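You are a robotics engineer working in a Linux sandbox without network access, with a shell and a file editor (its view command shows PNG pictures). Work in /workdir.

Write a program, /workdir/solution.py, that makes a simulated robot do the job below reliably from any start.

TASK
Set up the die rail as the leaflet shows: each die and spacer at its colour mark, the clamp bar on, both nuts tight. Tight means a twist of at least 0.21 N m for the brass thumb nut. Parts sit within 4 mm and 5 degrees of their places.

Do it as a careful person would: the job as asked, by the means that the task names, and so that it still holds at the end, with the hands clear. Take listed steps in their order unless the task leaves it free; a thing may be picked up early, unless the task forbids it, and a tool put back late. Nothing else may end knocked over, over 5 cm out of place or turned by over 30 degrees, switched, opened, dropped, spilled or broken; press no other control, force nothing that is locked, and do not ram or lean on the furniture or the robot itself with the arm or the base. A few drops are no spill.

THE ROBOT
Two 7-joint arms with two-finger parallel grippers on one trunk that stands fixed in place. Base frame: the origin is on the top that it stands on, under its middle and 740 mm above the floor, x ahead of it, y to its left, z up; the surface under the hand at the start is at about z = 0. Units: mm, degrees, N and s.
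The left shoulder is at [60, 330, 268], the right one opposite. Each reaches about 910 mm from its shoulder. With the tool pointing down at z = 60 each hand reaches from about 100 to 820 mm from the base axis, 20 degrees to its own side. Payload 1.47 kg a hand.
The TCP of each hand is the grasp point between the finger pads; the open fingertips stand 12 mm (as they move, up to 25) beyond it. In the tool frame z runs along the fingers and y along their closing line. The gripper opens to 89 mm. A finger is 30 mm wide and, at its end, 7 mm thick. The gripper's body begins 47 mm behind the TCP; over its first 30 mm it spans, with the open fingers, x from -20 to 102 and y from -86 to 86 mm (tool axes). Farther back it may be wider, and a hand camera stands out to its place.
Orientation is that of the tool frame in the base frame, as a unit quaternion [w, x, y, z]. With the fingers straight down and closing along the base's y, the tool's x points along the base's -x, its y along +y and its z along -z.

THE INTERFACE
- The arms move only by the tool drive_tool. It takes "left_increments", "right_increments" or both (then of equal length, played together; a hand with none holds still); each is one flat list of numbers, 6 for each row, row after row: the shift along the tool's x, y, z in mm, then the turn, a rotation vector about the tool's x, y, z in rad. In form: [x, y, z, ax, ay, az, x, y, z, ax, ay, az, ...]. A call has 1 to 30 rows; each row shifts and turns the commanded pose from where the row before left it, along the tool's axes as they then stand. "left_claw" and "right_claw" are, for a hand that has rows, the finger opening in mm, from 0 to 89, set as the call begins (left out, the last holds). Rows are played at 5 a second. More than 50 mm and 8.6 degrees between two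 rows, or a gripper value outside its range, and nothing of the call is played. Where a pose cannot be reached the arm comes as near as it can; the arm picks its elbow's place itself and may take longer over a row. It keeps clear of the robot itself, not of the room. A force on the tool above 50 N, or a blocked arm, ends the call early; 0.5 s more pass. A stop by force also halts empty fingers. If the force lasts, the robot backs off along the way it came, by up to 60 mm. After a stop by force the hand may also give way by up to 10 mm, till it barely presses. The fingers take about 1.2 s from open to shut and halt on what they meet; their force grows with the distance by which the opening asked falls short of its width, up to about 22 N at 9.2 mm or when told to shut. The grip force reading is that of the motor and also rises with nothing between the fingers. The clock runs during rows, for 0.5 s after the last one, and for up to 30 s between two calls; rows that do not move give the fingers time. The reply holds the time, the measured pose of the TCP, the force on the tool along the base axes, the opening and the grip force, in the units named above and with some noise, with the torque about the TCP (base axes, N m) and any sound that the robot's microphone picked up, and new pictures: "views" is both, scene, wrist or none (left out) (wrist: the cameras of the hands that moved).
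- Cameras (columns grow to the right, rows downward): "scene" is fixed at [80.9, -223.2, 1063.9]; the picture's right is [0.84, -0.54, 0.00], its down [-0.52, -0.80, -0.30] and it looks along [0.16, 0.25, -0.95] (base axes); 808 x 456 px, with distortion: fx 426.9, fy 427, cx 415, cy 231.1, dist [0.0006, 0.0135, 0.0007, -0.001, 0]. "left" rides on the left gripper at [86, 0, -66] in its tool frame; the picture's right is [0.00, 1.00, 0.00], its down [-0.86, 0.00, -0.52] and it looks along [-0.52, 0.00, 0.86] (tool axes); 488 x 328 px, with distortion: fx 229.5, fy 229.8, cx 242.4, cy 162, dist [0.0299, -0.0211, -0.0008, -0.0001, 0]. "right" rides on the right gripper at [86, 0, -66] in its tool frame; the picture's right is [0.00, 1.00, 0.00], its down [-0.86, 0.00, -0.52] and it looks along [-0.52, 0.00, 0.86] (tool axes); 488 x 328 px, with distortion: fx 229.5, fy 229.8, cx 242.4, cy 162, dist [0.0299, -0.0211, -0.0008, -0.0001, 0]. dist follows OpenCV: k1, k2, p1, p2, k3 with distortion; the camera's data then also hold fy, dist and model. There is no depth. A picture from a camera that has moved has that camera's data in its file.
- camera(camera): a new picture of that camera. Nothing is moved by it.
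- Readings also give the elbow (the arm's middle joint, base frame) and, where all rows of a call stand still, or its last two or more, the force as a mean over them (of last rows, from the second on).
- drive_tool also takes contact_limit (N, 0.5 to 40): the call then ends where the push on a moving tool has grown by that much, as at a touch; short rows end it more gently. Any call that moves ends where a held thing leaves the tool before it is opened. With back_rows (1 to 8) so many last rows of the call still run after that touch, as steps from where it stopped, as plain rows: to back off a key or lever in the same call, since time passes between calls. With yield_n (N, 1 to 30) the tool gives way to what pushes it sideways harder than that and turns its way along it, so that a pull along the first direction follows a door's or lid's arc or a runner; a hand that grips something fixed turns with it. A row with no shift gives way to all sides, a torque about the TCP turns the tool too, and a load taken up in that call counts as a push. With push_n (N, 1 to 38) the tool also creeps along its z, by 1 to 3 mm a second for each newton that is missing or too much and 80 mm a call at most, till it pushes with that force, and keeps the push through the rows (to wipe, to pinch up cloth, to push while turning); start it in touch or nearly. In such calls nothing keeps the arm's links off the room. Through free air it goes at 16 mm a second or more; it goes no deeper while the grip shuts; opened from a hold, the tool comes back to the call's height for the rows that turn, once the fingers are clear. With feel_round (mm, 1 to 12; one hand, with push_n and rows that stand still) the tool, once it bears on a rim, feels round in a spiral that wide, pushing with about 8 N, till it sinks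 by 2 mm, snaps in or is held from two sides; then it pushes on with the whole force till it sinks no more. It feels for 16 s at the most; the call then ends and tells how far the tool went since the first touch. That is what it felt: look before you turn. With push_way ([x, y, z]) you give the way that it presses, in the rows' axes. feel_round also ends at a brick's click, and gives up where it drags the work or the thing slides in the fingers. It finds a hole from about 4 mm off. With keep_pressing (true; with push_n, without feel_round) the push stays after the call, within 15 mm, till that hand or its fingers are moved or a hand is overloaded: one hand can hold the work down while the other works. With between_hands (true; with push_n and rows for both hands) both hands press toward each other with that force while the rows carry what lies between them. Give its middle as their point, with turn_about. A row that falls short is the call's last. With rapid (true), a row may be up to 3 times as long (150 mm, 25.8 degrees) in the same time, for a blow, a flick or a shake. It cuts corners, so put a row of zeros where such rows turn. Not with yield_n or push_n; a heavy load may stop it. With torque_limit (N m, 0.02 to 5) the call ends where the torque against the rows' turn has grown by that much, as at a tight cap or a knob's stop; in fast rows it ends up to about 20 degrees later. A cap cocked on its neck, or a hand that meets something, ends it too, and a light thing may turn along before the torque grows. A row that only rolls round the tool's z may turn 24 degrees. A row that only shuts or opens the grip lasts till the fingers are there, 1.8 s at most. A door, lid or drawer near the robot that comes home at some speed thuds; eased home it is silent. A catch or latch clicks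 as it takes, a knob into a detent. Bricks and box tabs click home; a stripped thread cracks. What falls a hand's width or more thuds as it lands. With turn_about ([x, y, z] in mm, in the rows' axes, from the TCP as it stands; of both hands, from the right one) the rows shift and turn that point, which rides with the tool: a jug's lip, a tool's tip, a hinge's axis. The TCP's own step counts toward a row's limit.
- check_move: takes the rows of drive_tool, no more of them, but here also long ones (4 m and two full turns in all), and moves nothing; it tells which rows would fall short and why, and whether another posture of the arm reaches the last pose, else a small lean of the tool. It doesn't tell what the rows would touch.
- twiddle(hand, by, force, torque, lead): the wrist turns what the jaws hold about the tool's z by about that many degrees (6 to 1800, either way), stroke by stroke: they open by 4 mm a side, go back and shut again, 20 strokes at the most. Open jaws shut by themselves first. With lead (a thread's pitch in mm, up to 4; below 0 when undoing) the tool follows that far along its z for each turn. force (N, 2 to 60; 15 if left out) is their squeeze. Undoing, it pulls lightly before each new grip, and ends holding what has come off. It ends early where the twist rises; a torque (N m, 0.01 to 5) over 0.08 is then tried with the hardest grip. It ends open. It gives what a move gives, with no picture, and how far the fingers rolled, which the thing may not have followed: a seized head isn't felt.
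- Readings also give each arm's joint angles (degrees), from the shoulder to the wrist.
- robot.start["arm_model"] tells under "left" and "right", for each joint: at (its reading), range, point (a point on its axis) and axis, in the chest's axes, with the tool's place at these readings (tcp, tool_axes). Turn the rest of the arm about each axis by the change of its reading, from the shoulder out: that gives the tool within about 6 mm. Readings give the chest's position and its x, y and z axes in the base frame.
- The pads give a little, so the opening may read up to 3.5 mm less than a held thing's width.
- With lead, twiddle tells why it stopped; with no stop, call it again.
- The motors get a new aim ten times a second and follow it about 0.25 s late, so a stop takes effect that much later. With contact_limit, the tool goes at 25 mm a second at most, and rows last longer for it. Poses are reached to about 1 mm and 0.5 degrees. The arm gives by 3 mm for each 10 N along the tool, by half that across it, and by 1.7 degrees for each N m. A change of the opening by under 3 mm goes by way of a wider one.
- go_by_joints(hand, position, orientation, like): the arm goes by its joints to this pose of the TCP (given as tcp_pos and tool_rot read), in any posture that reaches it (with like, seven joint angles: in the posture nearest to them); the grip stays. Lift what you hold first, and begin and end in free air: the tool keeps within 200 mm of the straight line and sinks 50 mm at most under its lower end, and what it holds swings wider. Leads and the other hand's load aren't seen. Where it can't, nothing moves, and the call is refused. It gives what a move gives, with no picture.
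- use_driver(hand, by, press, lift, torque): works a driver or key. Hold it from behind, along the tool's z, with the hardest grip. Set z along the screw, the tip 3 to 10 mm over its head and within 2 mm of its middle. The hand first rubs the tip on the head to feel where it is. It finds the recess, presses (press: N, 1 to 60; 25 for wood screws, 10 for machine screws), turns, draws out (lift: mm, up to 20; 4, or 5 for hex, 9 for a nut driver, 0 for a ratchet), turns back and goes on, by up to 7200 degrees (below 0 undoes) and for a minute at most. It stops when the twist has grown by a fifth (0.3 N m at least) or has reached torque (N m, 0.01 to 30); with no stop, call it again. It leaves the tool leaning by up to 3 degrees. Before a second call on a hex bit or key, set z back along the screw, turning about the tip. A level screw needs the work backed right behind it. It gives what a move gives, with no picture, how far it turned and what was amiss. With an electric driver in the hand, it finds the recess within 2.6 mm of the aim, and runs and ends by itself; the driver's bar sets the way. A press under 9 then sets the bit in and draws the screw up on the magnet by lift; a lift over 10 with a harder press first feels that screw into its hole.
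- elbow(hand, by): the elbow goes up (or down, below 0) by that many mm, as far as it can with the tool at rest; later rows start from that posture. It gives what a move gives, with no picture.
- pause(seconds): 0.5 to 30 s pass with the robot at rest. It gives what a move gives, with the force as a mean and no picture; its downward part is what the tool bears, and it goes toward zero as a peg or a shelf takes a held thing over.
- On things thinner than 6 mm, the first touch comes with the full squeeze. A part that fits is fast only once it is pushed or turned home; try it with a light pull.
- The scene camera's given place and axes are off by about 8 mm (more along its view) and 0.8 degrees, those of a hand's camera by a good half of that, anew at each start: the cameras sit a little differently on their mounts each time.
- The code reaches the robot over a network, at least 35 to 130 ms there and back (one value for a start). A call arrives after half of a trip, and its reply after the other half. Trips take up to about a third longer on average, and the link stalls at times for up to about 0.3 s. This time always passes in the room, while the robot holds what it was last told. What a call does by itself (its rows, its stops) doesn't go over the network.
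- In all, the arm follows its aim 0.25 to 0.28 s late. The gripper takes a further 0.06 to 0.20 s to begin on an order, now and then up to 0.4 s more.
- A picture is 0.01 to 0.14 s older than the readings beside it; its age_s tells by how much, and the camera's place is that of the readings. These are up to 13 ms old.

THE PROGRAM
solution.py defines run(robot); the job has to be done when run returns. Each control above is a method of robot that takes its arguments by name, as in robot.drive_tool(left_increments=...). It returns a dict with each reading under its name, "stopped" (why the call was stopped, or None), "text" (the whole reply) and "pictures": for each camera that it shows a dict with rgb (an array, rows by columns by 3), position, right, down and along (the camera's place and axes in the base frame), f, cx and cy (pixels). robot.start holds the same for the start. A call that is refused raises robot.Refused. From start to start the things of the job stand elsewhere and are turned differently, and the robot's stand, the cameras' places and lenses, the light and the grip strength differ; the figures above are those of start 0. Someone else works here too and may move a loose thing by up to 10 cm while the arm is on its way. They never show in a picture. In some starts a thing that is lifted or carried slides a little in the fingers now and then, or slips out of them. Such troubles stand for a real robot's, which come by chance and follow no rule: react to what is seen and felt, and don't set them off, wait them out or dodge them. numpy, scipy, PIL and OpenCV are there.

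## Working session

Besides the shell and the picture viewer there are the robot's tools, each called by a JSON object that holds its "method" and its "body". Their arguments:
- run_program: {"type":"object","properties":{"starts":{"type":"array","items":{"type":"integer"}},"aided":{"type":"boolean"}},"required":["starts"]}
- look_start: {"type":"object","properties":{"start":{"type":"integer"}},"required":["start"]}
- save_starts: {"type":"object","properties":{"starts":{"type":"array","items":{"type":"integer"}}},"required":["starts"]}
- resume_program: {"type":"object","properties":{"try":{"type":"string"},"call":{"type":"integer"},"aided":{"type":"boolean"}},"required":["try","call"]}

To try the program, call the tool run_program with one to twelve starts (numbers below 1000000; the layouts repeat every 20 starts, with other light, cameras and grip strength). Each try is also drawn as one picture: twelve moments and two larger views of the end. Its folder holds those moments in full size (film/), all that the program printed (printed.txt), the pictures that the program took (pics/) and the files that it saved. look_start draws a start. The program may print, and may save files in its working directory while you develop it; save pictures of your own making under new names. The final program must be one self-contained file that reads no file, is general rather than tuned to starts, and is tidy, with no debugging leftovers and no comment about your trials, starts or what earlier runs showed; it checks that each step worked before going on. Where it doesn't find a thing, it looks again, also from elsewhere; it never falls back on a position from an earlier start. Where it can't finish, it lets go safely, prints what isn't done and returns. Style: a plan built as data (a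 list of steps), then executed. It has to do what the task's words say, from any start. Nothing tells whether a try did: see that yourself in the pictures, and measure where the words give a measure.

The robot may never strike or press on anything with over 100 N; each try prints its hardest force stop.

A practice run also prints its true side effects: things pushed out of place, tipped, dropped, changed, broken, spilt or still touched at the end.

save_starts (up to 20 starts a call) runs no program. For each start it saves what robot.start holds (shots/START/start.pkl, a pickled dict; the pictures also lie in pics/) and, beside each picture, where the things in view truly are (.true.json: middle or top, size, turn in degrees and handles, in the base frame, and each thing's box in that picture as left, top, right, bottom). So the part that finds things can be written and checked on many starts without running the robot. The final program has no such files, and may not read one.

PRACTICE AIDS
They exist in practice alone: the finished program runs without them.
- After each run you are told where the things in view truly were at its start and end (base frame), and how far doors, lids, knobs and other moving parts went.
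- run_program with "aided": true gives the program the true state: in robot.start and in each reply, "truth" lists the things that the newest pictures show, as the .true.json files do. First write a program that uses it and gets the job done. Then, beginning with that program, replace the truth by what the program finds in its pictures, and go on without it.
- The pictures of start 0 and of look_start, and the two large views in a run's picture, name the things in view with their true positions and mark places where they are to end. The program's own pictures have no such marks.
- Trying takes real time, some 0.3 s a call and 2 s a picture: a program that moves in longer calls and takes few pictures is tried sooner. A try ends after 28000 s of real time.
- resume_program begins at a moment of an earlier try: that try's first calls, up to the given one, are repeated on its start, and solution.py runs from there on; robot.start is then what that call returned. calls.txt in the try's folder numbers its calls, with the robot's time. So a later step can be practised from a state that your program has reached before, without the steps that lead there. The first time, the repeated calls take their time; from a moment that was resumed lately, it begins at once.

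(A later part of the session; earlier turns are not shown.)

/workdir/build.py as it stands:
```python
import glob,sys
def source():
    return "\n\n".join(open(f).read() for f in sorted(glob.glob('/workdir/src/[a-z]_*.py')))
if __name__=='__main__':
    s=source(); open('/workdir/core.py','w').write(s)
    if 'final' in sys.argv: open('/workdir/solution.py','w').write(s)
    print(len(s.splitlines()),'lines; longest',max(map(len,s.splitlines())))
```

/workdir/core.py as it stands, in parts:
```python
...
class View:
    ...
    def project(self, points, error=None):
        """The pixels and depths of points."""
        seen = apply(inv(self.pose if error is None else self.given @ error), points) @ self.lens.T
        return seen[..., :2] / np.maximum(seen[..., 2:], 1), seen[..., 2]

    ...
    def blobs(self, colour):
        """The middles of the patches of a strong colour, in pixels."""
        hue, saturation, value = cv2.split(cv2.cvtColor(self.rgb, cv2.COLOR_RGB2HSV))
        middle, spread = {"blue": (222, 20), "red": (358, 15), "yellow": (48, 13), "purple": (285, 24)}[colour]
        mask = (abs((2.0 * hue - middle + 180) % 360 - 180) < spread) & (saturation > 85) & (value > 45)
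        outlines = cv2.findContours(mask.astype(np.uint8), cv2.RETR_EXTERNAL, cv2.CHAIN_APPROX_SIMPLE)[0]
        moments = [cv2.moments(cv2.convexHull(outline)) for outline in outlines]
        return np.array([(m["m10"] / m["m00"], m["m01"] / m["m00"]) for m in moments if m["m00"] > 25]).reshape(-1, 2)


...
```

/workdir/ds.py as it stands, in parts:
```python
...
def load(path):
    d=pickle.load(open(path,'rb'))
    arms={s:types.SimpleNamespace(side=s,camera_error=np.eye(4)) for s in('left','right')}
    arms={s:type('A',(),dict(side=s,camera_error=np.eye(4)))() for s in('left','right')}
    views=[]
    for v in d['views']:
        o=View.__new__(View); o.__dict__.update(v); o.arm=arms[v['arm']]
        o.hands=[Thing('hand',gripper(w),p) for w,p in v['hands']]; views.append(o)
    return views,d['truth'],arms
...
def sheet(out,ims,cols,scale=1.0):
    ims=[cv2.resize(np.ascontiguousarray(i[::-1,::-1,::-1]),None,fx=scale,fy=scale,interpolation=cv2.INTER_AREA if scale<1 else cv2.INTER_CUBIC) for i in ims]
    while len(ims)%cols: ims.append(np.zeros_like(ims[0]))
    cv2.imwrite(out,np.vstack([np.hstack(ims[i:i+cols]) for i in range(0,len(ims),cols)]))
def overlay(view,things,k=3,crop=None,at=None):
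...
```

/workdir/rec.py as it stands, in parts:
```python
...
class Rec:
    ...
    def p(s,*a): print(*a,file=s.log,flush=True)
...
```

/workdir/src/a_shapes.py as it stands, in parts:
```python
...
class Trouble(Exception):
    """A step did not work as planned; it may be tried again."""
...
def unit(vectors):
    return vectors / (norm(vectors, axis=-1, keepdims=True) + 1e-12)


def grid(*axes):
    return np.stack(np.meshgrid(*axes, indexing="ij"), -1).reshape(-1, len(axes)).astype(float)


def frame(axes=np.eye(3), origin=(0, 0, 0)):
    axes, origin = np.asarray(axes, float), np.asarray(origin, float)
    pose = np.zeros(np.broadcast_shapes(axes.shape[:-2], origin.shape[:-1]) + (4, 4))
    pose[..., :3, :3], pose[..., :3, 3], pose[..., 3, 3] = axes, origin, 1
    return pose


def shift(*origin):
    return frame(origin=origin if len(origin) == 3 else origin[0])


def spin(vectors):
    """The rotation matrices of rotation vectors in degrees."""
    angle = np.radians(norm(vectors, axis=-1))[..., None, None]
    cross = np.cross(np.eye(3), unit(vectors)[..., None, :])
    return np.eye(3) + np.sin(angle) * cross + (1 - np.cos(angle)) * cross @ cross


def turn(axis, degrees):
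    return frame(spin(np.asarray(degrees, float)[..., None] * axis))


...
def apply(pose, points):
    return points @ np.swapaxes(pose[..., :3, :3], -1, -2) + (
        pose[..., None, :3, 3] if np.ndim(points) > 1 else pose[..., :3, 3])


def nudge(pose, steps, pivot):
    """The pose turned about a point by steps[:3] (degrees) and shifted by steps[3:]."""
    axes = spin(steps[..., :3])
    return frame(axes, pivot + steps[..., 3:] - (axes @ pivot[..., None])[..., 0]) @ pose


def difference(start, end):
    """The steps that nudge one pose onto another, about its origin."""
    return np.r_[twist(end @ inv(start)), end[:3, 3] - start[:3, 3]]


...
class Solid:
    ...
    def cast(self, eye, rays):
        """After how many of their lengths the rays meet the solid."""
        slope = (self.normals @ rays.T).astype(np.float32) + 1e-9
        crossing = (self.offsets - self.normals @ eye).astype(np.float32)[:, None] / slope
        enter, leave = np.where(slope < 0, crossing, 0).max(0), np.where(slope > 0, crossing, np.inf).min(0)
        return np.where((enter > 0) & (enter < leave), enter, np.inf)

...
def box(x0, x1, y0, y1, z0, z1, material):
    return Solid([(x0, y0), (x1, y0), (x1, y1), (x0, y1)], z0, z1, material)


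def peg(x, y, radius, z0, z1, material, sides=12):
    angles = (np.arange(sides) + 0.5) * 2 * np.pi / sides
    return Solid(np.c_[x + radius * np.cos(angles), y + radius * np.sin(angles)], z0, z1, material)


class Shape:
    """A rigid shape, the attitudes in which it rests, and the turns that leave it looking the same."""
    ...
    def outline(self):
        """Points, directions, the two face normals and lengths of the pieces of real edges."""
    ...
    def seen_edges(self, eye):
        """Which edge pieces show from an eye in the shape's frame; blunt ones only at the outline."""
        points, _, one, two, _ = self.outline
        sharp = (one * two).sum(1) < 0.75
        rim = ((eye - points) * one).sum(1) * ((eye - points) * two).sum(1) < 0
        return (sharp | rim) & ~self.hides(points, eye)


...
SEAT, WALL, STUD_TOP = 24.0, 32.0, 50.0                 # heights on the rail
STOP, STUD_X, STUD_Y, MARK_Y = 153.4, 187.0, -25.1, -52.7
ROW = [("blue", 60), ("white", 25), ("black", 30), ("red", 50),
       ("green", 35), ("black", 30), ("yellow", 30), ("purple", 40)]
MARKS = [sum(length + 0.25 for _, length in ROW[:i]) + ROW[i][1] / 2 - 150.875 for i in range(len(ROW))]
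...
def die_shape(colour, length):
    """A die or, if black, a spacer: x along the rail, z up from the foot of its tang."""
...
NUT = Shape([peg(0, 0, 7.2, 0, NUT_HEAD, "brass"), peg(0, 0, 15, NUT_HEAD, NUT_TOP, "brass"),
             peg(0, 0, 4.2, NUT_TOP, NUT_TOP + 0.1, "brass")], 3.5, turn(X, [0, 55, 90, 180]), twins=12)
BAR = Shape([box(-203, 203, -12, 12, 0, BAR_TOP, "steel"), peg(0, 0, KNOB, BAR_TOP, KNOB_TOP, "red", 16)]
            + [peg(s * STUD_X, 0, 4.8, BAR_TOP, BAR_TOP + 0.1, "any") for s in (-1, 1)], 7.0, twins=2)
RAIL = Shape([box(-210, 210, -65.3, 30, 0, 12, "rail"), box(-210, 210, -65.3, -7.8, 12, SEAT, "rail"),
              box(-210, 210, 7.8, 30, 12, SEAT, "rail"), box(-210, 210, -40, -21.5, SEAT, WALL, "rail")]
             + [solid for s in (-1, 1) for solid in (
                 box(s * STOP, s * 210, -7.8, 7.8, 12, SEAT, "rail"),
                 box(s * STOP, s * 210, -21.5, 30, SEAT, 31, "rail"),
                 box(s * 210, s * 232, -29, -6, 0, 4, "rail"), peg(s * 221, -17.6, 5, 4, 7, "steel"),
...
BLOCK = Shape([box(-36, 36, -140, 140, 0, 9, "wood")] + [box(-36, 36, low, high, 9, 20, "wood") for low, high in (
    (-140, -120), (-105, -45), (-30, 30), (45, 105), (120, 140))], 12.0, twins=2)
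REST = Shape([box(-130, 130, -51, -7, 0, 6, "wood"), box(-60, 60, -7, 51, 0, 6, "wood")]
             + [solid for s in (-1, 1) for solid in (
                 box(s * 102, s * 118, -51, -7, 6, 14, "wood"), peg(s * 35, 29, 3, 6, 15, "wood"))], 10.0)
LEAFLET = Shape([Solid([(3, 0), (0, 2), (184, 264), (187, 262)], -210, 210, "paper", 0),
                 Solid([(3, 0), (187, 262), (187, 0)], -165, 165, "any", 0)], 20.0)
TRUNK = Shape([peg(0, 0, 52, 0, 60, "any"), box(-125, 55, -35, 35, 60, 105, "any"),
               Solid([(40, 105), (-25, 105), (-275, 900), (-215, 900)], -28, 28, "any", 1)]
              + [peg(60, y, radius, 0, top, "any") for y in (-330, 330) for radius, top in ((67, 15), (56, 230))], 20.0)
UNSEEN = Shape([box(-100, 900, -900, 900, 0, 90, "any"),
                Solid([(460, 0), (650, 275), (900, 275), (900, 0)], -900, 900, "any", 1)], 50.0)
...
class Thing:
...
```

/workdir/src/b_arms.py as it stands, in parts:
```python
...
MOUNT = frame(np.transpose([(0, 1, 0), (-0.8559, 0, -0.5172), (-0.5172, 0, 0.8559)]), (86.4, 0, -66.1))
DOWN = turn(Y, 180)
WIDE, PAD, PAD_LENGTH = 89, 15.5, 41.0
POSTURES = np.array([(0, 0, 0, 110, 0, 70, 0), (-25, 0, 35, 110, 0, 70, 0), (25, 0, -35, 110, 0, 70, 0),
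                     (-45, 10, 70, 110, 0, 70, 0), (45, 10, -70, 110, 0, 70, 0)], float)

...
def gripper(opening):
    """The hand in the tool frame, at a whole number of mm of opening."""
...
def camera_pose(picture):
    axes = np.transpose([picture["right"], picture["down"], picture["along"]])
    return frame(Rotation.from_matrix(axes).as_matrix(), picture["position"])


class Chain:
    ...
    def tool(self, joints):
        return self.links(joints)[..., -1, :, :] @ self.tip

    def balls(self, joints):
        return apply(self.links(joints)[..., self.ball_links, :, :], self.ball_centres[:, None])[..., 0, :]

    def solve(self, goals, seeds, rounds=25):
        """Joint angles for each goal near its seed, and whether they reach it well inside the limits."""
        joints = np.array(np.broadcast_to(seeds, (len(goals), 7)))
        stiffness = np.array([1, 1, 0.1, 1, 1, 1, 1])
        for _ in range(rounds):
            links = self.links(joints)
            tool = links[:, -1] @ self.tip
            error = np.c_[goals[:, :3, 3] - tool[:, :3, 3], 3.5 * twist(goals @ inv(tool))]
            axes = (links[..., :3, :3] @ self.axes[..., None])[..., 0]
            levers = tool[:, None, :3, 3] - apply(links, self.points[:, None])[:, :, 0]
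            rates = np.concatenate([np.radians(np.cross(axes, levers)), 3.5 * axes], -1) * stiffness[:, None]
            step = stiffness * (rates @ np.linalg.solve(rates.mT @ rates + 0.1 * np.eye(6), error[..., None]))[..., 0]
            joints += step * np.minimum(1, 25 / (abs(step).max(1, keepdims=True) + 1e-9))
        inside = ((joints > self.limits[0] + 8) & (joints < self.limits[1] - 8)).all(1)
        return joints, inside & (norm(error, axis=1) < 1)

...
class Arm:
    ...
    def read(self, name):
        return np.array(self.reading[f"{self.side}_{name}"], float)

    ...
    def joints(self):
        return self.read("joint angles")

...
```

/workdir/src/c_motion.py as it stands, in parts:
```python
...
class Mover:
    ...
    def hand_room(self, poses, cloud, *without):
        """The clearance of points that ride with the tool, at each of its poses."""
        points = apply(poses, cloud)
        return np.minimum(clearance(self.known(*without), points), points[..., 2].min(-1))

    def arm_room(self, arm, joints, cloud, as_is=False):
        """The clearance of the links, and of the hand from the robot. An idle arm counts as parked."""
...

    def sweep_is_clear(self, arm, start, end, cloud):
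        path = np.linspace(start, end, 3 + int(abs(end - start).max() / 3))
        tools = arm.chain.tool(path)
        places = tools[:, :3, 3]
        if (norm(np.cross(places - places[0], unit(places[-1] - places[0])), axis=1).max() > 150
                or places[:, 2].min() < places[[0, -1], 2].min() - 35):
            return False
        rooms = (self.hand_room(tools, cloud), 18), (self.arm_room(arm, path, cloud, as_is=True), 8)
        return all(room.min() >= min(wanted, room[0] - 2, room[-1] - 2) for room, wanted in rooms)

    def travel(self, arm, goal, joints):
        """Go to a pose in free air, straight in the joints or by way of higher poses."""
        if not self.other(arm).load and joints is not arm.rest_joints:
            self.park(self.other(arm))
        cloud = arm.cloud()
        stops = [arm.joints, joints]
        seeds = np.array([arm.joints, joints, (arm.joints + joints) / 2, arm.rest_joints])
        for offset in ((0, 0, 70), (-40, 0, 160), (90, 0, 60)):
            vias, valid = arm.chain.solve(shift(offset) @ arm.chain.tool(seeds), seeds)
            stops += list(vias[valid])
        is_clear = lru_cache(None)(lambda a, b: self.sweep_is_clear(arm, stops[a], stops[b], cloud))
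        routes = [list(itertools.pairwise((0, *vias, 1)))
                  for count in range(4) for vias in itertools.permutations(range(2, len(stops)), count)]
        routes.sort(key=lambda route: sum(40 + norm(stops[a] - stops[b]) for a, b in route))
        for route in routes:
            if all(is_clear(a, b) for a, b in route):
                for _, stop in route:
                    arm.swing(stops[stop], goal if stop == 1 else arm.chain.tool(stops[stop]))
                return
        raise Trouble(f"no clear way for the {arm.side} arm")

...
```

```bash
cd /workdir && python3 - <<'E'
s=open('src/c_motion.py').read()
old=s[s.index("    def sweep_is_clear"):s.index("    def travel")]
new='''    def sweep_is_clear(self, arm, start, end, cloud, tight):
        """Whether the straight way in the joints is free; it may be narrower near an end that is marked tight."""
        path = np.linspace(start, end, 3 + int(abs(end - start).max() / 3))
        tools = arm.chain.tool(path)
        places = tools[:, :3, 3]
        if (norm(np.cross(places - places[0], unit(places[-1] - places[0])), axis=1).max() > 150
                or places[:, 2].min() < places[[0, -1], 2].min() - 35):
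            return False
        for room, wanted in (self.hand_room(tools, cloud), 20), (self.arm_room(arm, path, cloud, as_is=True), 8):
            for i in np.array([0, -1])[list(tight)]:
                wanted = np.minimum(wanted, room[i] - 1.5 + 0.08 * norm(places - places[i], axis=1))
            if (room < wanted).any():
                return False
        return True

'''
s=s.replace(old,new)
s=s.replace("self.sweep_is_clear(arm, stops[a], stops[b], cloud))","self.sweep_is_clear(arm, stops[a], stops[b], cloud, (a == 0, b == 1)))")
open('src/c_motion.py','w').write(s)
s=open('src/b_arms.py').read()
s=s.replace("return joints, inside & (norm(error, axis=1) < 1)","return joints, inside & (joints[:, 3] < FOLDED) & (norm(error, axis=1) < 1)")
s=s.replace("WIDE, PAD, PAD_LENGTH = 89, 15.5, 41.0\n","WIDE, PAD, PAD_LENGTH = 89, 15.5, 41.0\nFOLDED = 169                    # beyond this elbow angle the forearm meets the arm's own foot\n")
open('src/b_arms.py','w').write(s)
s=open('src/a_shapes.py').read()
s=s.replace("""for radius, top in ((67, 15), (56, 230))], 20.0)""","""for radius, top in ((67, 15), (56, 230))]
              + [box(-60, 10, y - 25, y + 25, 0, 80, "any") for y in (-330, 330)], 20.0)""")
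open('src/a_shapes.py','w').write(s)
E
cat > src/d_views.py <<'E'
# ---------------------------------------------------------------- pictures

MATERIALS = ["mat", "any", "wood", "rail", "paper", "steel", "black", "brass",
             "blue", "white", "red", "green", "yellow", "purple"]
LINK = Shape([peg(0, 0, 62, -55, 55, "any", 8)], 50.0)


def sample(image, pixels, method=cv2.INTER_LINEAR):
    """An image's values at a table of pixels; zero outside."""
    return cv2.remap(image, np.asarray(pixels, np.float32), None, method)


class View:
    """A picture of a hand's camera, free of distortion, and where the robot stood when it was taken."""

    def __init__(self, arm, other):
        picture = arm.picture()
        self.arm, self.given = arm, camera_pose(picture)
        self.lens = np.array([[picture["f"], 0, picture["cx"]], [0, picture["fy"], picture["cy"]], [0, 0, 1]])
        self.size = picture["rgb"].shape[1::-1]
        maps = cv2.initUndistortRectifyMap(self.lens, np.array(picture["dist"]), None, self.lens, self.size, cv2.CV_32F)
        self.rgb = cv2.remap(np.asarray(picture["rgb"], np.uint8), *maps, cv2.INTER_CUBIC, None, cv2.BORDER_REPLICATE)
        self.robot = [Thing("hand", gripper(round(max(each.opening, 12))), pose)
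                      for each, pose in ((arm, self.given @ inv(MOUNT)), (other, other.pose))]
        self.robot += [Thing("link", LINK, shift(centre))
                       for each in (arm, other) for centre in each.chain.balls(each.joints)]

    @property
    def pose(self):
        return self.given @ self.arm.camera_error

    @property
    def eye(self):
        return self.pose[:3, 3]

    @property
    def projection(self):
        return self.lens @ inv(self.pose)[:3]

    def project(self, points):
        """The pixels and depths of points."""
        seen = apply(self.projection, points)
        return seen[..., :2] / np.maximum(seen[..., 2:], 1), seen[..., 2]

    def rays(self, pixels):
        return np.c_[pixels, np.ones(len(pixels))] @ (self.pose[:3, :3] @ inv(self.lens)).T

    def on_level(self, pixels, height):
        rays = self.rays(pixels)
        return self.eye + rays * ((height - self.eye[2]) / np.minimum(rays[:, 2:], -1e-3))

    def frames(self, points, border=0):
        pixels, depth = self.project(points)
        return (depth > 20) & (pixels > border).all(-1) & (pixels < np.subtract(self.size, border)).all(-1)

    def render(self, things):
        """The depth of the robot and the things, grown a little, and their materials at half size."""
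        rows, columns = self.size[1] // 2, self.size[0] // 2
        rays = self.rays(2 * grid(range(rows), range(columns))[:, ::-1] + 0.5).reshape(rows, columns, 3)
        depth, material = np.full((rows, columns), 9999, np.float32), np.zeros((rows, columns), np.uint8)
        for thing in self.robot + things:
            projection, eye = self.projection @ thing.pose, apply(inv(thing.pose), self.eye)
            for solid in thing.shape.solids:
                corners = apply(projection, solid.corners)
                pixels = corners[:, :2] / np.maximum(corners[:, 2:], 1) / 2
                (left, top), (right, bottom) = np.clip([pixels.min(0) - 1, pixels.max(0) + 2], 0, (columns, rows))
                window = np.s_[int(top):int(bottom), int(left):int(right)]
                if corners[:, 2].max() > 20 and depth[window].size:
                    hit = solid.cast(eye, rays[window].reshape(-1, 3) @ thing.pose[:3, :3]).reshape(depth[window].shape)
                    material[window][hit < depth[window]] = MATERIALS.index(solid.material)
                    depth[window] = np.minimum(depth[window], hit)
        depth = cv2.resize(cv2.erode(depth, None), self.size, interpolation=cv2.INTER_NEAREST)
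        depth[:3] = depth[-3:] = depth[:, :3] = depth[:, -3:] = 0
        return depth, material

    def shows(self, points, depth):
        pixels, far = self.project(points)
        return (far > 20) & (far < sample(depth, pixels[None], cv2.INTER_NEAREST)[0] + 2)

    def blobs(self, colour):
        """The middles of the patches of a strong colour, in pixels."""
        hue, saturation, value = cv2.split(cv2.cvtColor(self.rgb, cv2.COLOR_RGB2HSV))
        middle, spread = {"blue": (222, 20), "red": (358, 15), "yellow": (48, 13), "purple": (285, 24)}[colour]
        mask = (abs((2.0 * hue - middle + 180) % 360 - 180) < spread) & (saturation > 85) & (value > 45)
        outlines = cv2.findContours(mask.astype(np.uint8), cv2.RETR_EXTERNAL, cv2.CHAIN_APPROX_SIMPLE)[0]
        moments = [cv2.moments(cv2.convexHull(outline)) for outline in outlines]
        return np.array([(m["m10"] / m["m00"], m["m01"] / m["m00"]) for m in moments if m["m00"] > 25]).reshape(-1, 2)

    def nearest_edges(self, pixels, normals, reach):
        """How far along each normal the best edge lies, and how strong it is."""
        image = cv2.GaussianBlur(self.rgb.astype(np.float32), (0, 0), 0.5)
        offsets = np.arange(-reach - 1, reach + 1.01, 0.25)
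        lines = pixels[:, None] + offsets[:, None] * normals[:, None]
        along = (normals[:, ::-1] * (1, -1))[:, None]
        profiles = sum(sample(image, lines + side * along, cv2.INTER_CUBIC) for side in (-1, 0, 1)) / 3
        slopes, offsets = norm(profiles[:, 4:] - profiles[:, :-4], axis=2), offsets[3:-3]
        before, here, after = slopes[:, :-2], slopes[:, 1:-1], slopes[:, 2:]
        merit = np.where((here >= after) & (here > before), here * np.exp(-0.5 * (offsets / reach) ** 2), 0)
        best = np.arange(len(pixels)), merit.argmax(1)
        between = (before - after)[best] / np.minimum((before - 2 * here + after)[best], -1e-6)
        return offsets[best[1]] + 0.125 * between.clip(-1, 1), np.where(merit[best] > 0, here[best], 0)


def fit_edges(views, shape, others, place, slack, reaches=(3, 2, 1.5)):
    """The steps for which place(steps, view) lays the shape's edges on those in the pictures."""
    steps = np.zeros(len(slack))
    depths = [view.render(others)[0] for view in views]
    for reach in reaches:
        matches = []
        for view, depth in zip(views, depths):
            pose = place(steps, view)
            seen = shape.seen_edges(apply(inv(pose), view.eye)) & view.shows(apply(pose, shape.outline[0]), depth)
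            if seen.any():
                points, ways, lengths = (shape.outline[i][seen] for i in (0, 1, 4))
                pixels = view.project(apply(pose, points))[0]
                along = view.project(apply(pose, points + ways * lengths[:, None]))[0] - pixels
                normals = unit(along[:, ::-1] * (1, -1))
                offsets, strengths = view.nearest_edges(pixels, normals, reach)
                weights = np.sqrt(np.clip((strengths - 3) / 22, 0, 1) * np.minimum(1, norm(along, axis=1) / 4))
                matches.append((view, points, pixels + offsets[:, None] * normals, normals * weights[:, None]))

        def misfit(trial):
            return np.concatenate([0.3 * trial / slack] + [
                ((view.project(apply(place(trial, view), points))[0] - pixels) * normals).sum(1)
                for view, points, pixels, normals in matches])

        steps = least_squares(misfit, steps, loss="cauchy", f_scale=0.2 * reach, max_nfev=8).x
    return steps


def slide(pose, steps, pivot):
    """The pose turned about the vertical by steps[0] and shifted along the table by steps[1:3]."""
    return nudge(pose, np.array([0, 0, *steps[:3], 0]), pivot)


STRONG_MARKS = {colour: np.array([x, MARK_Y, SEAT]) for (colour, _), x in zip(ROW, MARKS)
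                if colour in ("blue", "red", "yellow", "purple")}


def find_rail(views):
    """The rail's rough pose from its row of colour marks, or None."""
    spots = [{colour: view.on_level(view.blobs(colour), SEAT) for colour in STRONG_MARKS} for view in views]
    best, most = None, 2.0
    for seen, (one, two) in itertools.product(spots, itertools.combinations(STRONG_MARKS, 2)):
        for start, end in itertools.product(seen[one], seen[two]):
            if abs(norm(end - start) / norm(STRONG_MARKS[two] - STRONG_MARKS[one]) - 1) > 0.08:
                continue
            pose = (shift((start + end) / 2) @ turn(Z, np.degrees(np.arctan2(*(end - start)[1::-1])))
                    @ shift(-(STRONG_MARKS[one] + STRONG_MARKS[two]) / 2))
            hits = np.array([[norm(each[colour] - apply(pose, mark), axis=1).min(initial=99)
                              for colour, mark in STRONG_MARKS.items()] for each in spots])
            support = np.exp(-(hits / 22) ** 2).sum()
            if support > most and (hits < 10).all(1).any():
                best, most = pose, support
    return best


def calibrate(views, arms, rail, others):
    """Find how each camera sits on its mount, and the rail's exact pose, from pictures of the rail."""
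    slack = np.r_[3, 30, 30, np.tile([0.7, 0.7, 0.7, 5, 5, 5], len(arms))]

    def camera_error(steps, arm):
        own = steps[3:].reshape(-1, 6)[arms.index(arm)]
        return arm.camera_error @ frame(spin(own[:3]), own[3:])

    def place(steps, view):
        return view.pose @ inv(view.given @ camera_error(steps, view.arm)) @ slide(rail.pose, steps, rail.middle)

    def accept(steps):
        rail.pose = slide(rail.pose, steps, rail.middle)
        for arm in arms:
            arm.camera_error = camera_error(steps, arm)

    matches = []
    for view in views:
        depth = view.render(others)[0]
        for colour, mark in STRONG_MARKS.items():
            blobs, half = view.blobs(colour), dict(ROW)[colour] / 2
            gaps = norm(view.on_level(blobs, SEAT) - apply(rail.pose, mark), axis=1)
            whole = view.shows(apply(rail.pose, mark + grid([-half - 6, 0, half + 6], [-15, 15], [0])), depth).all()
            if whole and gaps.min(initial=99) < 30:
                matches.append((view, mark, blobs[gaps.argmin()]))

    def misfit(steps):
        return np.concatenate([0.5 * steps / slack] + [
            view.project(apply(place(steps, view), mark))[0] - blob for view, mark, blob in matches])

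    steps = least_squares(misfit, np.zeros(len(slack)), loss="soft_l1", f_scale=0.7).x
    errors = norm(misfit(steps)[len(slack):].reshape(-1, 2), axis=1)
    for arm in arms:
        if sum(view.arm is arm and error < 2 for (view, *_), error in zip(matches, errors)) < 7:
            raise Trouble(f"the {arm.side} camera has seen too few of the rail's marks")
    accept(steps)
    accept(fit_edges(views, RAIL, others, place, slack, (2.5, 2, 1.5, 1.5)))
E
python3 - <<'E'
s=open('/workdir/ds.py').read()
s=s.replace("o.hands=[Thing('hand',gripper(w),p) for w,p in v['hands']]; views.append(o)","o.robot=[Thing('hand',gripper(w),p) for w,p in v['hands']]+[Thing('link',LINK,shift(b[:3])) for b in v['balls']]; views.append(o)")
s+='''
SETS=[3,4,7,9,12,13,14,16,18,19]
TR=Thing('trunk',TRUNK,np.eye(4))
def calibrated(S,fresh=False):
    import os
    views,truth,arms=load(path(S)); f=f'/workdir/tmp/cal{S}.pkl'
    if fresh or not os.path.exists(f):
        rail=Thing('rail',RAIL,find_rail([v for v in views if v.tag=='survey']))
        calibrate([v for v in views if v.tag in('survey','rail')],list(arms.values()),rail,[TR])
        pickle.dump((rail.pose,{k:a.camera_error for k,a in arms.items()}),open(f,'wb'))
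    pose,errs=pickle.load(open(f,'rb'))
    for k in arms: arms[k].camera_error=errs[k]
    return views,truth,arms,Thing('rail',RAIL,pose)
def shape_of(name):
    if 'marked' in name: c=name.split('-')[0]; return die_shape(c,dict(ROW)[c])
    return {'gap spacer':die_shape('black',30),'brass thumb nut':NUT,'clamp bar':BAR,'bar rest':REST,'die block':BLOCK,'leaflet':LEAFLET}[name]
def upright(t):
    s=shape_of(t['name']); return Thing(t['name'],s,shift(np.array(t['centre']))@turn(Z,t['yaw'])@shift(-s.middle))
'''
open('/workdir/ds.py','w').write(s)
E
python3 build.py && python3 - <<'E'
import sys,time; sys.path.insert(0,'/workdir')
from ds import *
for S in SETS:
    t0=time.time(); views,truth,arms,rail=calibrated(S,True)
    print(S,difference(np.eye(4),rail.pose)[2:5],[difference(np.eye(4),a.camera_error) for a in arms.values()],round(time.time()-t0,1))
    # check: the rail refitted with the close views, which took no part
    for a in arms.values():
        vs=[v for v in views if v.tag not in('survey','rail') and v.arm is a]
        things=[upright(t) for t in truth]
        print('    ',a.side,fit_edges(vs,RAIL,[TR]+things,lambda s,v:nudge(rail.pose,s,rail.middle),np.array([3,3,3,9,9,9.])),end='')
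    print()
E
```

```text
813 lines; longest 120
3 [-90.21 325.42  89.8 ] [array([-0.  , -0.21,  0.15,  0.37,  1.08, -0.99]), array([-0.63,  0.54, -0.32, -0.99, -5.8 ,  2.57])] 9.4
     left [ 0.07  0.81  0.01 -0.58  0.29 -0.08]     right [-0.17 -0.02  0.06 -0.18  0.12  0.16]
4 [ -89.96  325.1  -110.1 ] [array([ 0.51,  0.1 , -0.33, -3.18,  1.26, -0.74]), array([-0.59, -0.26,  0.08,  6.98,  0.99, -2.35])] 8.3
     left [ 0.53  0.14 -0.2  -0.67 -1.78 -0.92]     right [-0.13  0.12 -0.03 -0.14  0.34  0.09]
7 [-90.   324.84  -9.55] [array([ -0.01,   0.34,   0.06,   0.93,   0.96, -10.1 ]), array([  0.39,   0.31,  -0.62,   0.52,  -4.56, -10.12])] 9.0
     left [ 0.07  0.12 -0.03 -0.08  0.5  -0.42]     right [-0.33 -0.1  -0.24  0.96 -0.42  0.31]
9 [ -89.76  274.28 -160.86] [array([ 0.06,  0.15, -0.5 , -5.32,  2.51,  3.2 ]), array([ 0.46,  0.26, -0.26,  1.17, -0.3 ,  0.55])] 9.3
     left [ 0.25 -0.3  -0.15  0.1  -1.05 -0.17]     right [-0.13  0.24 -0.24  0.44  0.45 -0.51]
12 [-89.74 324.89  88.83] [array([ 0.06, -0.09,  0.08,  4.3 ,  1.95, -3.64]), array([ 0.11,  0.31, -0.43,  1.86, -0.84,  7.19])] 8.2
     left [ 0.18  0.33 -0.22 -0.19 -0.52 -0.4 ]     right [-0.37 -0.25  0.04 -0.87  1.35 -0.94]
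13 [-89.64 324.26 -10.3 ] [array([-0.27, -0.17, -0.83,  3.56, -3.35,  4.96]), array([ 0.43,  0.66, -0.45, -3.32,  0.01,  1.11])] 7.8
     left [ 0.47  0.26 -0.44 -0.99 -0.75 -0.3 ]     right [-0.04 -0.26 -0.18  0.43  0.47 -0.89]
14 [-89.83 274.    39.77] [array([ 0.18, -0.11, -0.21,  0.67,  0.16, -1.59]), array([-0.21,  0.49,  0.01,  0.68,  2.43, -7.41])] 7.6
     left [ 0.24  0.23 -0.29 -0.48  0.13  0.08]     right [-0.37  0.16  0.21 -0.71 -0.21 -0.97]
16 [-89.83 324.2   89.27] [array([ 0.48,  0.39, -0.61,  1.36,  1.96, -0.95]), array([ 0.07,  0.  ,  0.29, -2.87,  3.15, -3.46])] 9.3
     left [ 0.23 -0.17  0.01 -0.08 -1.43  0.42]     right [-0.08  0.07 -0.09  0.03  0.66  0.06]
18 [-90.14 325.64  89.6 ] [array([ 0.28,  0.06,  0.13, -0.73,  1.53,  0.61]), array([-0.21, -0.06,  0.6 , -0.55,  0.61, -8.99])] 6.8
     left [ 0.13  0.28  0.09  0.09 -0.23 -0.48]     right [-0.23 -0.05 -0.03 -0.45  1.2   0.14]
19 [-89.77 274.04  39.2 ] [array([-0.58, -0.18, -0.27,  1.62,  4.09,  1.57]), array([-0.23,  0.25,  0.2 , -4.22,  1.4 ,  0.74])] 8.8
     left [ 0.04 -0.44  0.07  0.14 -0.7   0.38]     right [-0.03  0.15 -0.18  0.38 -0.07 -0.27]
```

```bash
cd /workdir && python3 - <<'E'
import sys,time; sys.path.insert(0,'/workdir')
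from ds import *
views,truth,arms,rail=calibrated(13)
vs=[v for v in views if v.tag=='rail']
sheet('view/a.png',[overlay(v,[rail],k=3) for v in (vs[2],vs[3])],1,1.0)
E
```

```text
(no output)
```

View /workdir/view/a.png

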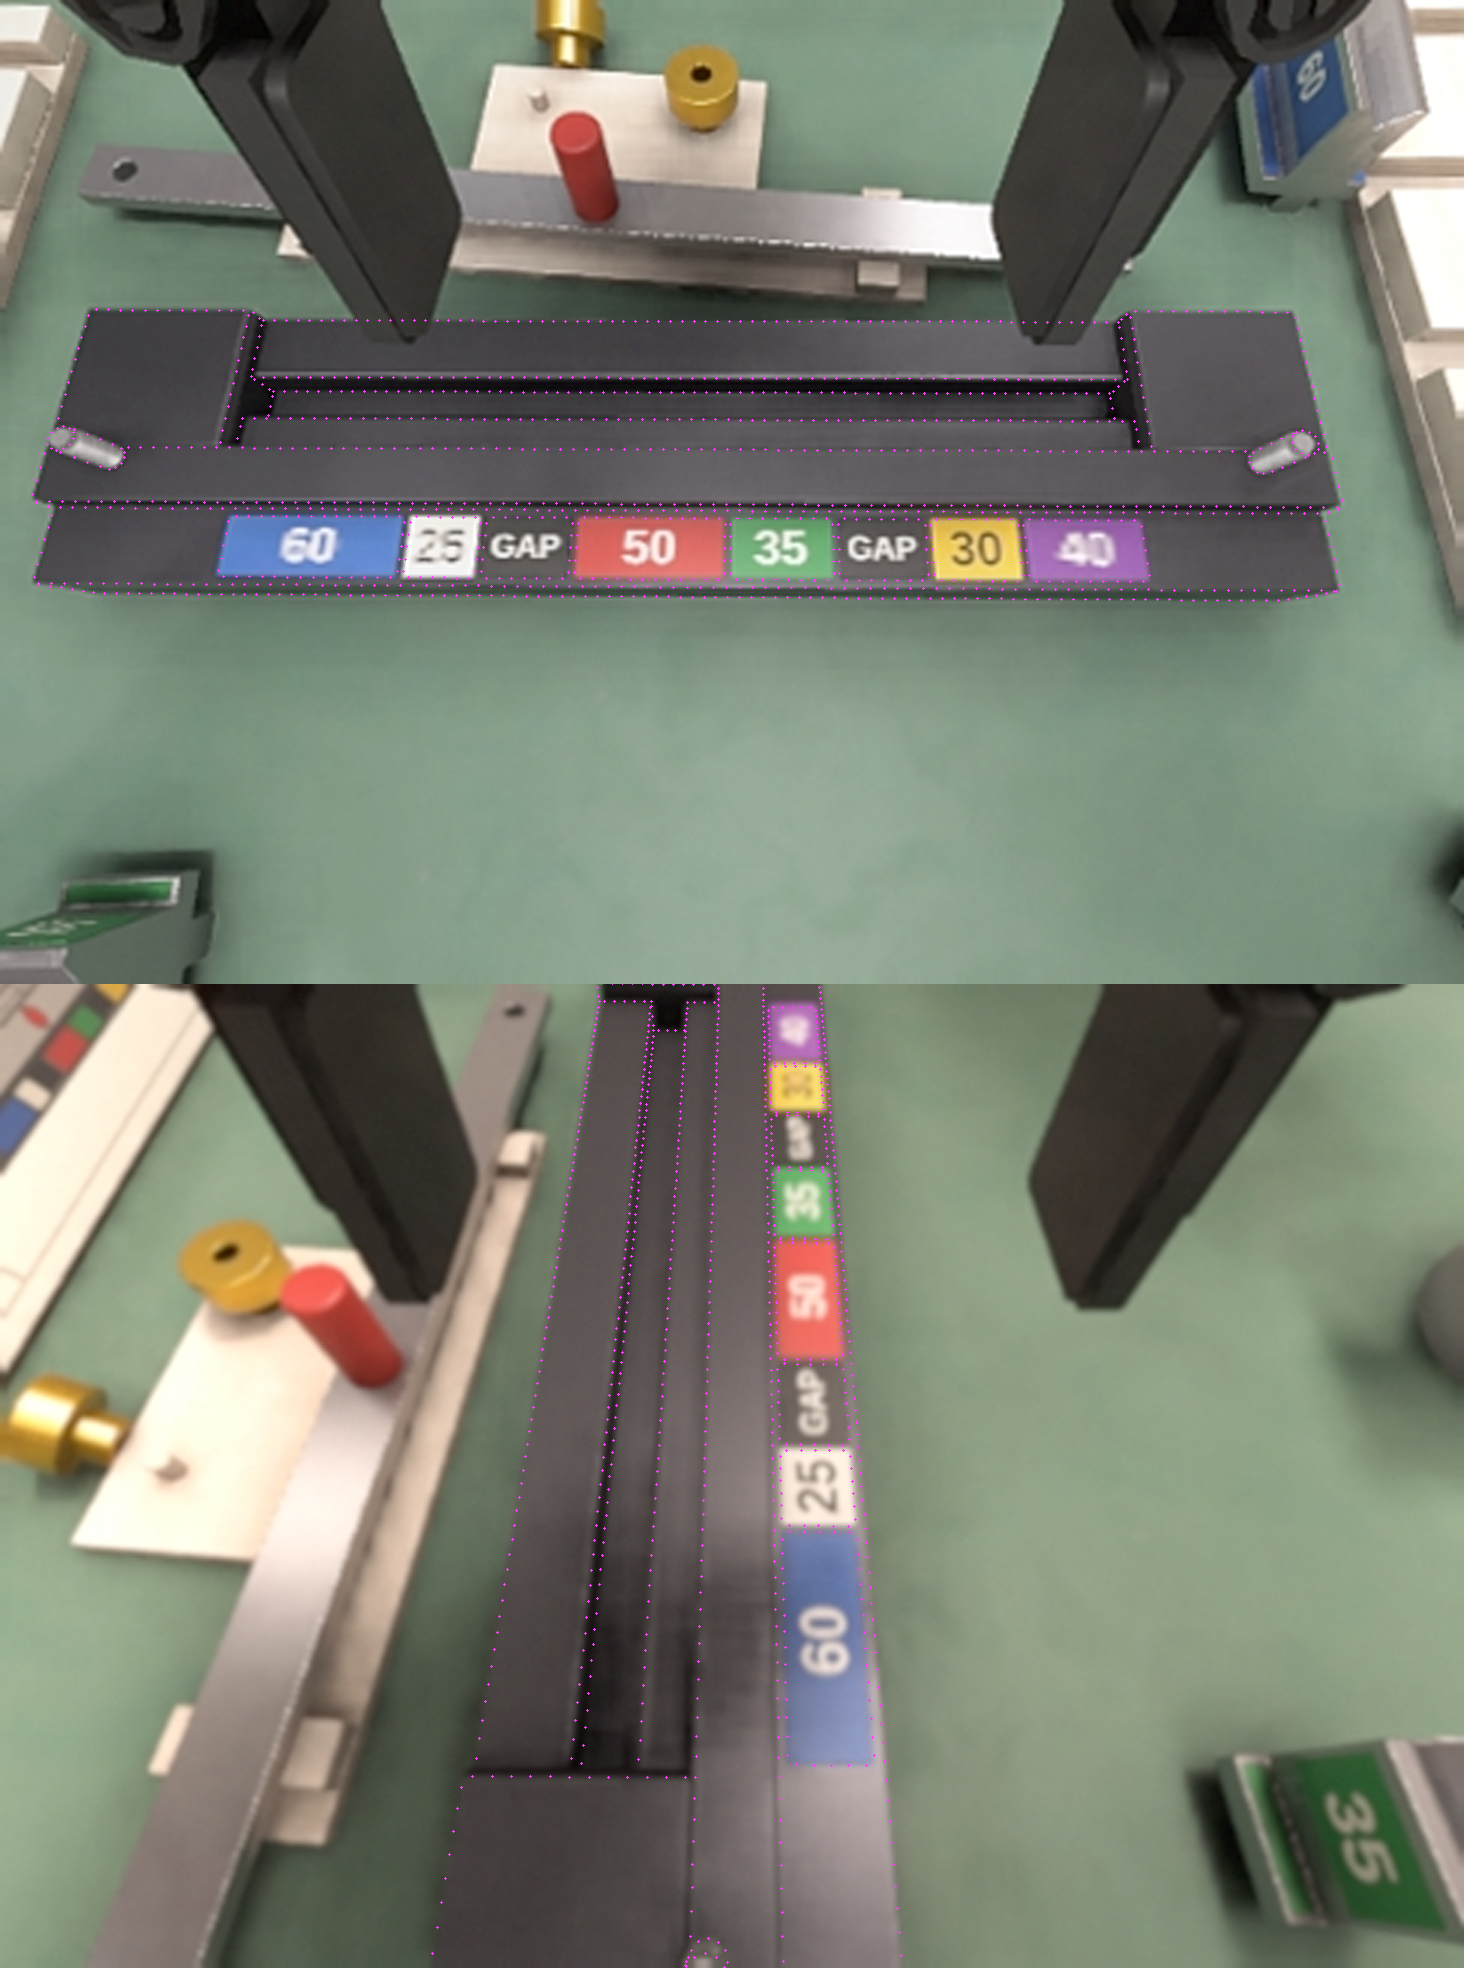

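```bash
cd /workdir && cat > t1.py <<'E'
import sys,time; sys.path.insert(0,'/workdir')
from ds import *
def resid(view,shape,pose,others,reach=2):
    depth=view.render(others)[0]
    seen = shape.seen_edges(apply(inv(pose), view.eye)) & view.shows(apply(pose, shape.outline[0]), depth)
    if not seen.any(): return np.zeros(0),np.zeros(0),seen
    points, ways = (shape.outline[i][seen] for i in (0, 1))
    pixels = view.project(apply(pose, points))[0]; along = view.project(apply(pose, points + ways))[0] - pixels
    o,s=view.nearest_edges(pixels,unit(along[:, ::-1] * (1, -1)),reach); return o,s,seen
if __name__=='__main__':
  for S in (13,19):
    views,truth,arms,rail=calibrated(S)
    vs=[v for v in views if v.tag in('survey','rail')]
    for it in range(3):
        print(S,difference(np.eye(4),rail.pose)[2:5],[difference(np.eye(4),a.camera_error) for a in arms.values()])
        print('   ',np.array([np.median(abs(o[s>12])) if (s>12).any() else -1 for o,s,_ in (resid(v,RAIL,rail.pose,[TR]) for v in vs)]))
        calibrate(vs,list(arms.values()),rail,[TR])
    for v in views:
        if v.tag=='rail':
            print(v.arm.side,v.given[:3,3],fit_edges([v],RAIL,[TR],lambda s,v:slide(rail.pose,s,rail.middle),np.array([3,9,9.]),(3,2,2,1.5)))
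E
python3 t1.py; python3 - <<'E'
import sys; sys.path.insert(0,'/workdir')
import rec; from ds import *
L=rec.load('/workdir/runs/007_start13/rec.pkl')
for k in range(1,30):
    n,kw,r=L[k]
    if n=='drive_tool':
        h='left' if 'left_increments' in kw else 'right'; p=r['pictures'][h]; T=camera_pose(p)@inv(MOUNT); q=L[k-1][2]
        R=frame(Rotation.from_quat(r[h+'_tool_rot'],scalar_first=True).as_matrix(),r[h+'_tcp_pos']); R0=frame(Rotation.from_quat(q[h+'_tool_rot'],scalar_first=True).as_matrix(),q[h+'_tcp_pos'])
        print(h,p['age_s'],difference(R,T),difference(R0,R))
E
```

```text
13 [-89.64 324.26 -10.3 ] [array([-0.27, -0.17, -0.83,  3.56, -3.35,  4.96]), array([ 0.43,  0.66, -0.45, -3.32,  0.01,  1.11])]
    [1.15 0.54 0.35 0.79 0.54 0.22 0.6  0.78 0.26 0.57 0.27 0.32 0.51 0.43]
13 [-89.63 324.26 -10.29] [array([-0.27, -0.17, -0.83,  3.56, -3.35,  4.94]), array([ 0.43,  0.66, -0.45, -3.32,  0.01,  1.11])]
    [1.16 0.54 0.35 0.79 0.54 0.21 0.61 0.79 0.26 0.57 0.27 0.32 0.5  0.43]
13 [-89.64 324.26 -10.3 ] [array([-0.27, -0.17, -0.83,  3.56, -3.36,  4.95]), array([ 0.43,  0.66, -0.45, -3.32,  0.01,  1.11])]
    [1.16 0.55 0.34 0.79 0.54 0.21 0.61 0.79 0.26 0.57 0.27 0.32 0.51 0.43]
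right [ 290.3 -164.8  203.7] [-0.02  0.03 -0.04]
right [374.2 -47.  238. ] [ 0.07  0.5  -0.01]
right [226.7 -27.3 245.2] [-0.01  0.16  0.19]
left [290.6 151.5 202.9] [-0.11 -0.17 -0.16]
left [373.7  33.6 238.3] [ 0.06 -0.31 -0.02]
left [227.3  13.3 245. ] [ 0.03 -0.27  0.2 ]
19 [-89.77 274.04  39.2 ] [array([-0.58, -0.18, -0.27,  1.62,  4.09,  1.57]), array([-0.23,  0.25,  0.2 , -4.22,  1.4 ,  0.74])]
    [0.81 0.43 0.38 0.66 0.46 0.38 0.58 0.07 0.39 0.5  0.29 0.36 0.81 0.42]
19 [-89.77 274.04  39.2 ] [array([-0.58, -0.18, -0.27,  1.61,  4.08,  1.58]), array([-0.23,  0.25,  0.2 , -4.21,  1.4 ,  0.74])]
    [0.81 0.43 0.37 0.66 0.46 0.38 0.57 0.07 0.39 0.49 0.29 0.36 0.8  0.42]
19 [-89.77 274.04  39.2 ] [array([-0.58, -0.18, -0.27,  1.62,  4.08,  1.57]), array([-0.23,  0.25,  0.21, -4.21,  1.4 ,  0.73])]
    [0.82 0.44 0.37 0.65 0.46 0.38 0.56 0.07 0.39 0.5  0.29 0.36 0.81 0.42]
right [ 263.4 -107.5  203.6] [-0.02  0.06 -0.03]
right [323.    7.3 238.3] [ 0.02  0.3  -0.07]
right [176.5  28.4 245. ] [0.05 0.14 0.03]
left [240.  205.4 204.1] [-0.06 -0.11  0.1 ]
left [322.7  87.9 238.3] [-0.04 -0.91 -0.25]
left [176.   67.6 244.8] [ 0.01 -0.2   0.64]
left 0.04 [-0.03 -0.08  0.11 -1.19 -0.5   0.15] [-0.02  0.02 -0.08 -0.1  -0.1   0.1 ]
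left 0.043 [ 0.02 -0.1   0.02 -1.02 -0.61  0.04] [-0.13  0.18  0.12 -0.1  -0.1   0.  ]
left 0.032 [ 0.07 -0.01  0.16 -1.32 -0.51  0.27] [-0.16  0.   -0.   -0.4   0.3   0.1 ]
left 0.045 [ 0.11 -0.05  0.16 -1.41 -0.59  0.06] [-0.13  0.32  0.15  0.8   0.   -0.3 ]
right 0.045 [ 0.03 -0.09  0.06 -0.03 -0.23 -0.07] [ 0.15  0.2   0.04  0.7  -0.6   0.3 ]
right 0.041 [ 0.03 -0.08  0.11 -0.07 -0.05 -0.13] [-0.02  0.14 -0.12 -0.8   0.    0.4 ]
right 0.043 [-0.01 -0.04  0.06  0.36 -0.55 -0.02] [-0.  -0.   0.   0.2  0.1  0.3]
right 0.029 [-0.01 -0.    0.11 -0.16 -0.25 -0.17] [-0.   -0.12  0.19 -0.2   0.4   0.1 ]
right 0.042 [-0.01 -0.11  0.13  0.05 -0.44  0.37] [ 0.  0. -0.  0.  0.  0.]
right 0.024 [ 0.04 -0.08  0.1   0.22 -0.57 -0.23] [-0.  -0.   0.   0.   0.   0.1]
right 0.043 [-0.02 -0.02  0.16 -0.21 -0.54  0.1 ] [-0.01  0.   -0.11 -0.1   0.1  -0.1 ]
```

```bash
cd /workdir && cat > t2.py <<'E'
import sys,time; sys.path.insert(0,'/workdir')
from ds import *
from collections import defaultdict
acc=defaultdict(list)
P,W,A,B,L=RAIL.outline
for S in SETS:
    views,truth,arms,rail=calibrated(S)
    things=[upright(t) for t in truth]
    for v in views:
        if v.tag!='rail': continue
        depth=v.render([TR]+things)[0]
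        seen=RAIL.seen_edges(apply(inv(rail.pose),v.eye))&v.shows(apply(rail.pose,P),depth)
        px=v.project(apply(rail.pose,P[seen]))[0]; n=unit((v.project(apply(rail.pose,P[seen]+W[seen]))[0]-px)[:,::-1]*(1,-1))
        o,s=v.nearest_edges(px,n,2.5)
        J=np.stack([((v.project(apply(rail.pose,P[seen]+e))[0]-px)*n).sum(1) for e in np.eye(3)],1)
        for p,w,oo,ss,j in zip(P[seen],W[seen],o,s,J):
            ax=abs(w).argmax()
            if abs(w[ax])<.999 or ax==2: continue
            acc[(ax,round(p[1-ax],1),round(p[2],1))].append((oo,ss,j[1-ax],j[2]))
for k in sorted(acc):
    a=np.array(acc[k]); g=a[a[:,1]>8]
    if len(a)<40: continue
    if len(g)<15: print(k,len(a),'weak'); continue
    r=least_squares(lambda x:np.r_[g[:,2:]@x-g[:,0],.1*x],[0,0],loss='cauchy',f_scale=.3)
    print('along','xy'[k[0]],k[1:],len(a),'strong %.2f'%(len(g)/len(a)),'S',np.median(g[:,1]).round(),'d,dz',r.x,'before %.2f after %.2f'%(np.median(abs(g[:,0])),np.median(abs(r.fun))))
E
python3 t2.py | sed 's/np.float64//g'
```

```text
along x ((-65.3), (0.0)) 2000 strong 1.00 S 40.0 d,dz [ 0.   -1.26] before 0.21 after 0.21
along x ((-65.3), (24.0)) 5715 strong 0.97 S 38.0 d,dz [-0.11 -2.19] before 0.78 after 0.69
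along x ((-62.8), (24.2)) 4200 strong 0.99 S 42.0 d,dz [0.05 0.57] before 0.27 after 0.28
along x ((-42.6), (24.2)) 2800 strong 0.96 S 41.0 d,dz [0.01 0.32] before 0.25 after 0.26
along x ((-40.0), (24.0)) 1999 strong 1.00 S 48.0 d,dz [ 1.08 -1.76] before 0.88 after 0.40
along x ((-40.0), (32.0)) 5577 strong 0.94 S 41.0 d,dz [0.39 0.43] before 0.69 after 0.45
along x ((-29.0), (32.0)) 44 strong 0.98 S 72.0 d,dz [ 0.81 -0.63] before 0.59 after 0.17
along x ((-29.0), (50.0)) 63 strong 1.00 S 68.0 d,dz [0.93 0.1 ] before 0.89 after 0.36
along x ((-21.5), (24.0)) 1848 strong 1.00 S 54.0 d,dz [-0.38 -0.56] before 0.40 after 0.32
along x ((-21.5), (31.0)) 488 strong 0.96 S 34.0 d,dz [-0.14 -1.22] before 0.57 after 0.53
along x ((-21.5), (32.0)) 5284 strong 0.86 S 28.0 d,dz [ 0.01 -0.5 ] before 0.28 after 0.26
along x ((-21.2), (50.0)) 62 strong 1.00 S 86.0 d,dz [-1.02  0.7 ] before 0.87 after 0.33
along x ((-7.8), (12.0)) 1554 strong 0.97 S 50.0 d,dz [-0.16 -2.83] before 0.68 after 0.36
along x ((-7.8), (24.0)) 4419 strong 0.96 S 31.0 d,dz [-0.27 -0.39] before 0.37 after 0.19
along x ((7.8), (12.0)) 2932 strong 0.98 S 30.0 d,dz [-0.25  0.32] before 0.27 after 0.22
along x ((7.8), (24.0)) 4386 strong 0.99 S 53.0 d,dz [ 0.4 -1.4] before 0.34 after 0.25
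along x ((30.0), (0.0)) 1955 strong 0.83 S 32.0 d,dz [-2.01  1.86] before 2.13 after 0.38
along x ((30.0), (24.0)) 4059 strong 0.87 S 25.0 d,dz [0.1  0.53] before 0.33 after 0.23
along x ((30.0), (31.0)) 1010 strong 0.92 S 36.0 d,dz [-0.54  1.15] before 0.31 after 0.24
along y ((-210.0), (24.0)) 194 strong 0.93 S 39.0 d,dz [0.67 0.58] before 0.48 after 0.42
along y ((-210.0), (31.0)) 337 strong 0.92 S 35.0 d,dz [0.65 0.88] before 0.31 after 0.32
along y ((-210.0), (32.0)) 116 strong 0.98 S 36.0 d,dz [1.01 0.44] before 0.69 after 0.30
along y ((-183.1), (32.0)) 45 strong 1.00 S 66.0 d,dz [-0.16  0.47] before 0.55 after 0.36
along y ((-153.4), (12.0)) 170 strong 0.87 S 19.0 d,dz [1.94 0.54] before 1.03 after 0.41
along y ((-153.4), (24.0)) 383 strong 0.97 S 24.0 d,dz [ 1.22 -0.33] before 1.18 after 0.59
along y ((-153.4), (31.0)) 687 strong 1.00 S 36.0 d,dz [0.14 0.34] before 0.47 after 0.50
along y ((-150.1), (24.2)) 299 strong 1.00 S 41.0 d,dz [0.04 0.38] before 0.50 after 0.50
along y ((-91.7), (24.2)) 299 strong 1.00 S 129.0 d,dz [1.83 0.56] before 1.35 after 0.42
along y ((-89.8), (24.2)) 299 strong 1.00 S 130.0 d,dz [0.06 0.67] before 0.47 after 0.42
along y ((-66.4), (24.2)) 299 strong 1.00 S 126.0 d,dz [-0.17  0.34] before 0.41 after 0.36
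along y ((-64.6), (24.2)) 299 strong 0.95 S 122.0 d,dz [-1.9   0.41] before 1.83 after 0.34
along y ((-36.2), (24.2)) 299 strong 0.99 S 44.0 d,dz [ 0.96 -0.51] before 1.08 after 0.62
along y ((-34.3), (24.2)) 299 strong 1.00 S 44.0 d,dz [-0.21  0.55] before 0.51 after 0.41
along y ((14.1), (24.2)) 299 strong 1.00 S 42.0 d,dz [-0.22  0.52] before 0.43 after 0.36
along y ((15.9), (24.2)) 299 strong 0.97 S 39.0 d,dz [-0.66 -0.38] before 0.74 after 0.62
along y ((49.3), (24.2)) 299 strong 1.00 S 34.0 d,dz [-0.15  0.89] before 0.70 after 0.53
along y ((51.2), (24.2)) 299 strong 0.99 S 37.0 d,dz [-0.15 -0.38] before 0.81 after 0.74
along y ((79.6), (24.2)) 299 strong 0.97 S 82.0 d,dz [1.87 0.26] before 1.81 after 0.34
along y ((81.4), (24.2)) 299 strong 1.00 S 83.0 d,dz [0.04 0.35] before 0.38 after 0.34
along y ((109.8), (24.2)) 299 strong 1.00 S 86.0 d,dz [-0.26  0.63] before 0.36 after 0.24
along y ((111.7), (24.2)) 299 strong 1.00 S 81.0 d,dz [-2.02  0.52] before 1.56 after 0.26
along y ((150.1), (24.2)) 299 strong 0.99 S 36.0 d,dz [-0.85  1.19] before 0.41 after 0.28
along y ((153.4), (12.0)) 167 strong 0.96 S 25.0 d,dz [-1.87  0.32] before 1.39 after 0.32
along y ((153.4), (24.0)) 386 strong 1.00 S 49.0 d,dz [-2.16  0.58] before 1.51 after 0.27
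along y ((153.4), (31.0)) 684 strong 1.00 S 54.0 d,dz [-0.02  0.59] before 0.46 after 0.32
along y ((183.1), (32.0)) 44 strong 0.93 S 37.0 d,dz [0.44 0.16] before 0.71 after 0.26
along y ((210.0), (24.0)) 182 strong 0.91 S 26.0 d,dz [-0.69  0.45] before 0.42 after 0.30
along y ((210.0), (31.0)) 337 strong 0.95 S 33.0 d,dz [-1.15  1.33] before 0.39 after 0.35
along y ((210.0), (32.0)) 106 strong 0.93 S 32.0 d,dz [-0.89  0.16] before 0.82 after 0.38
```

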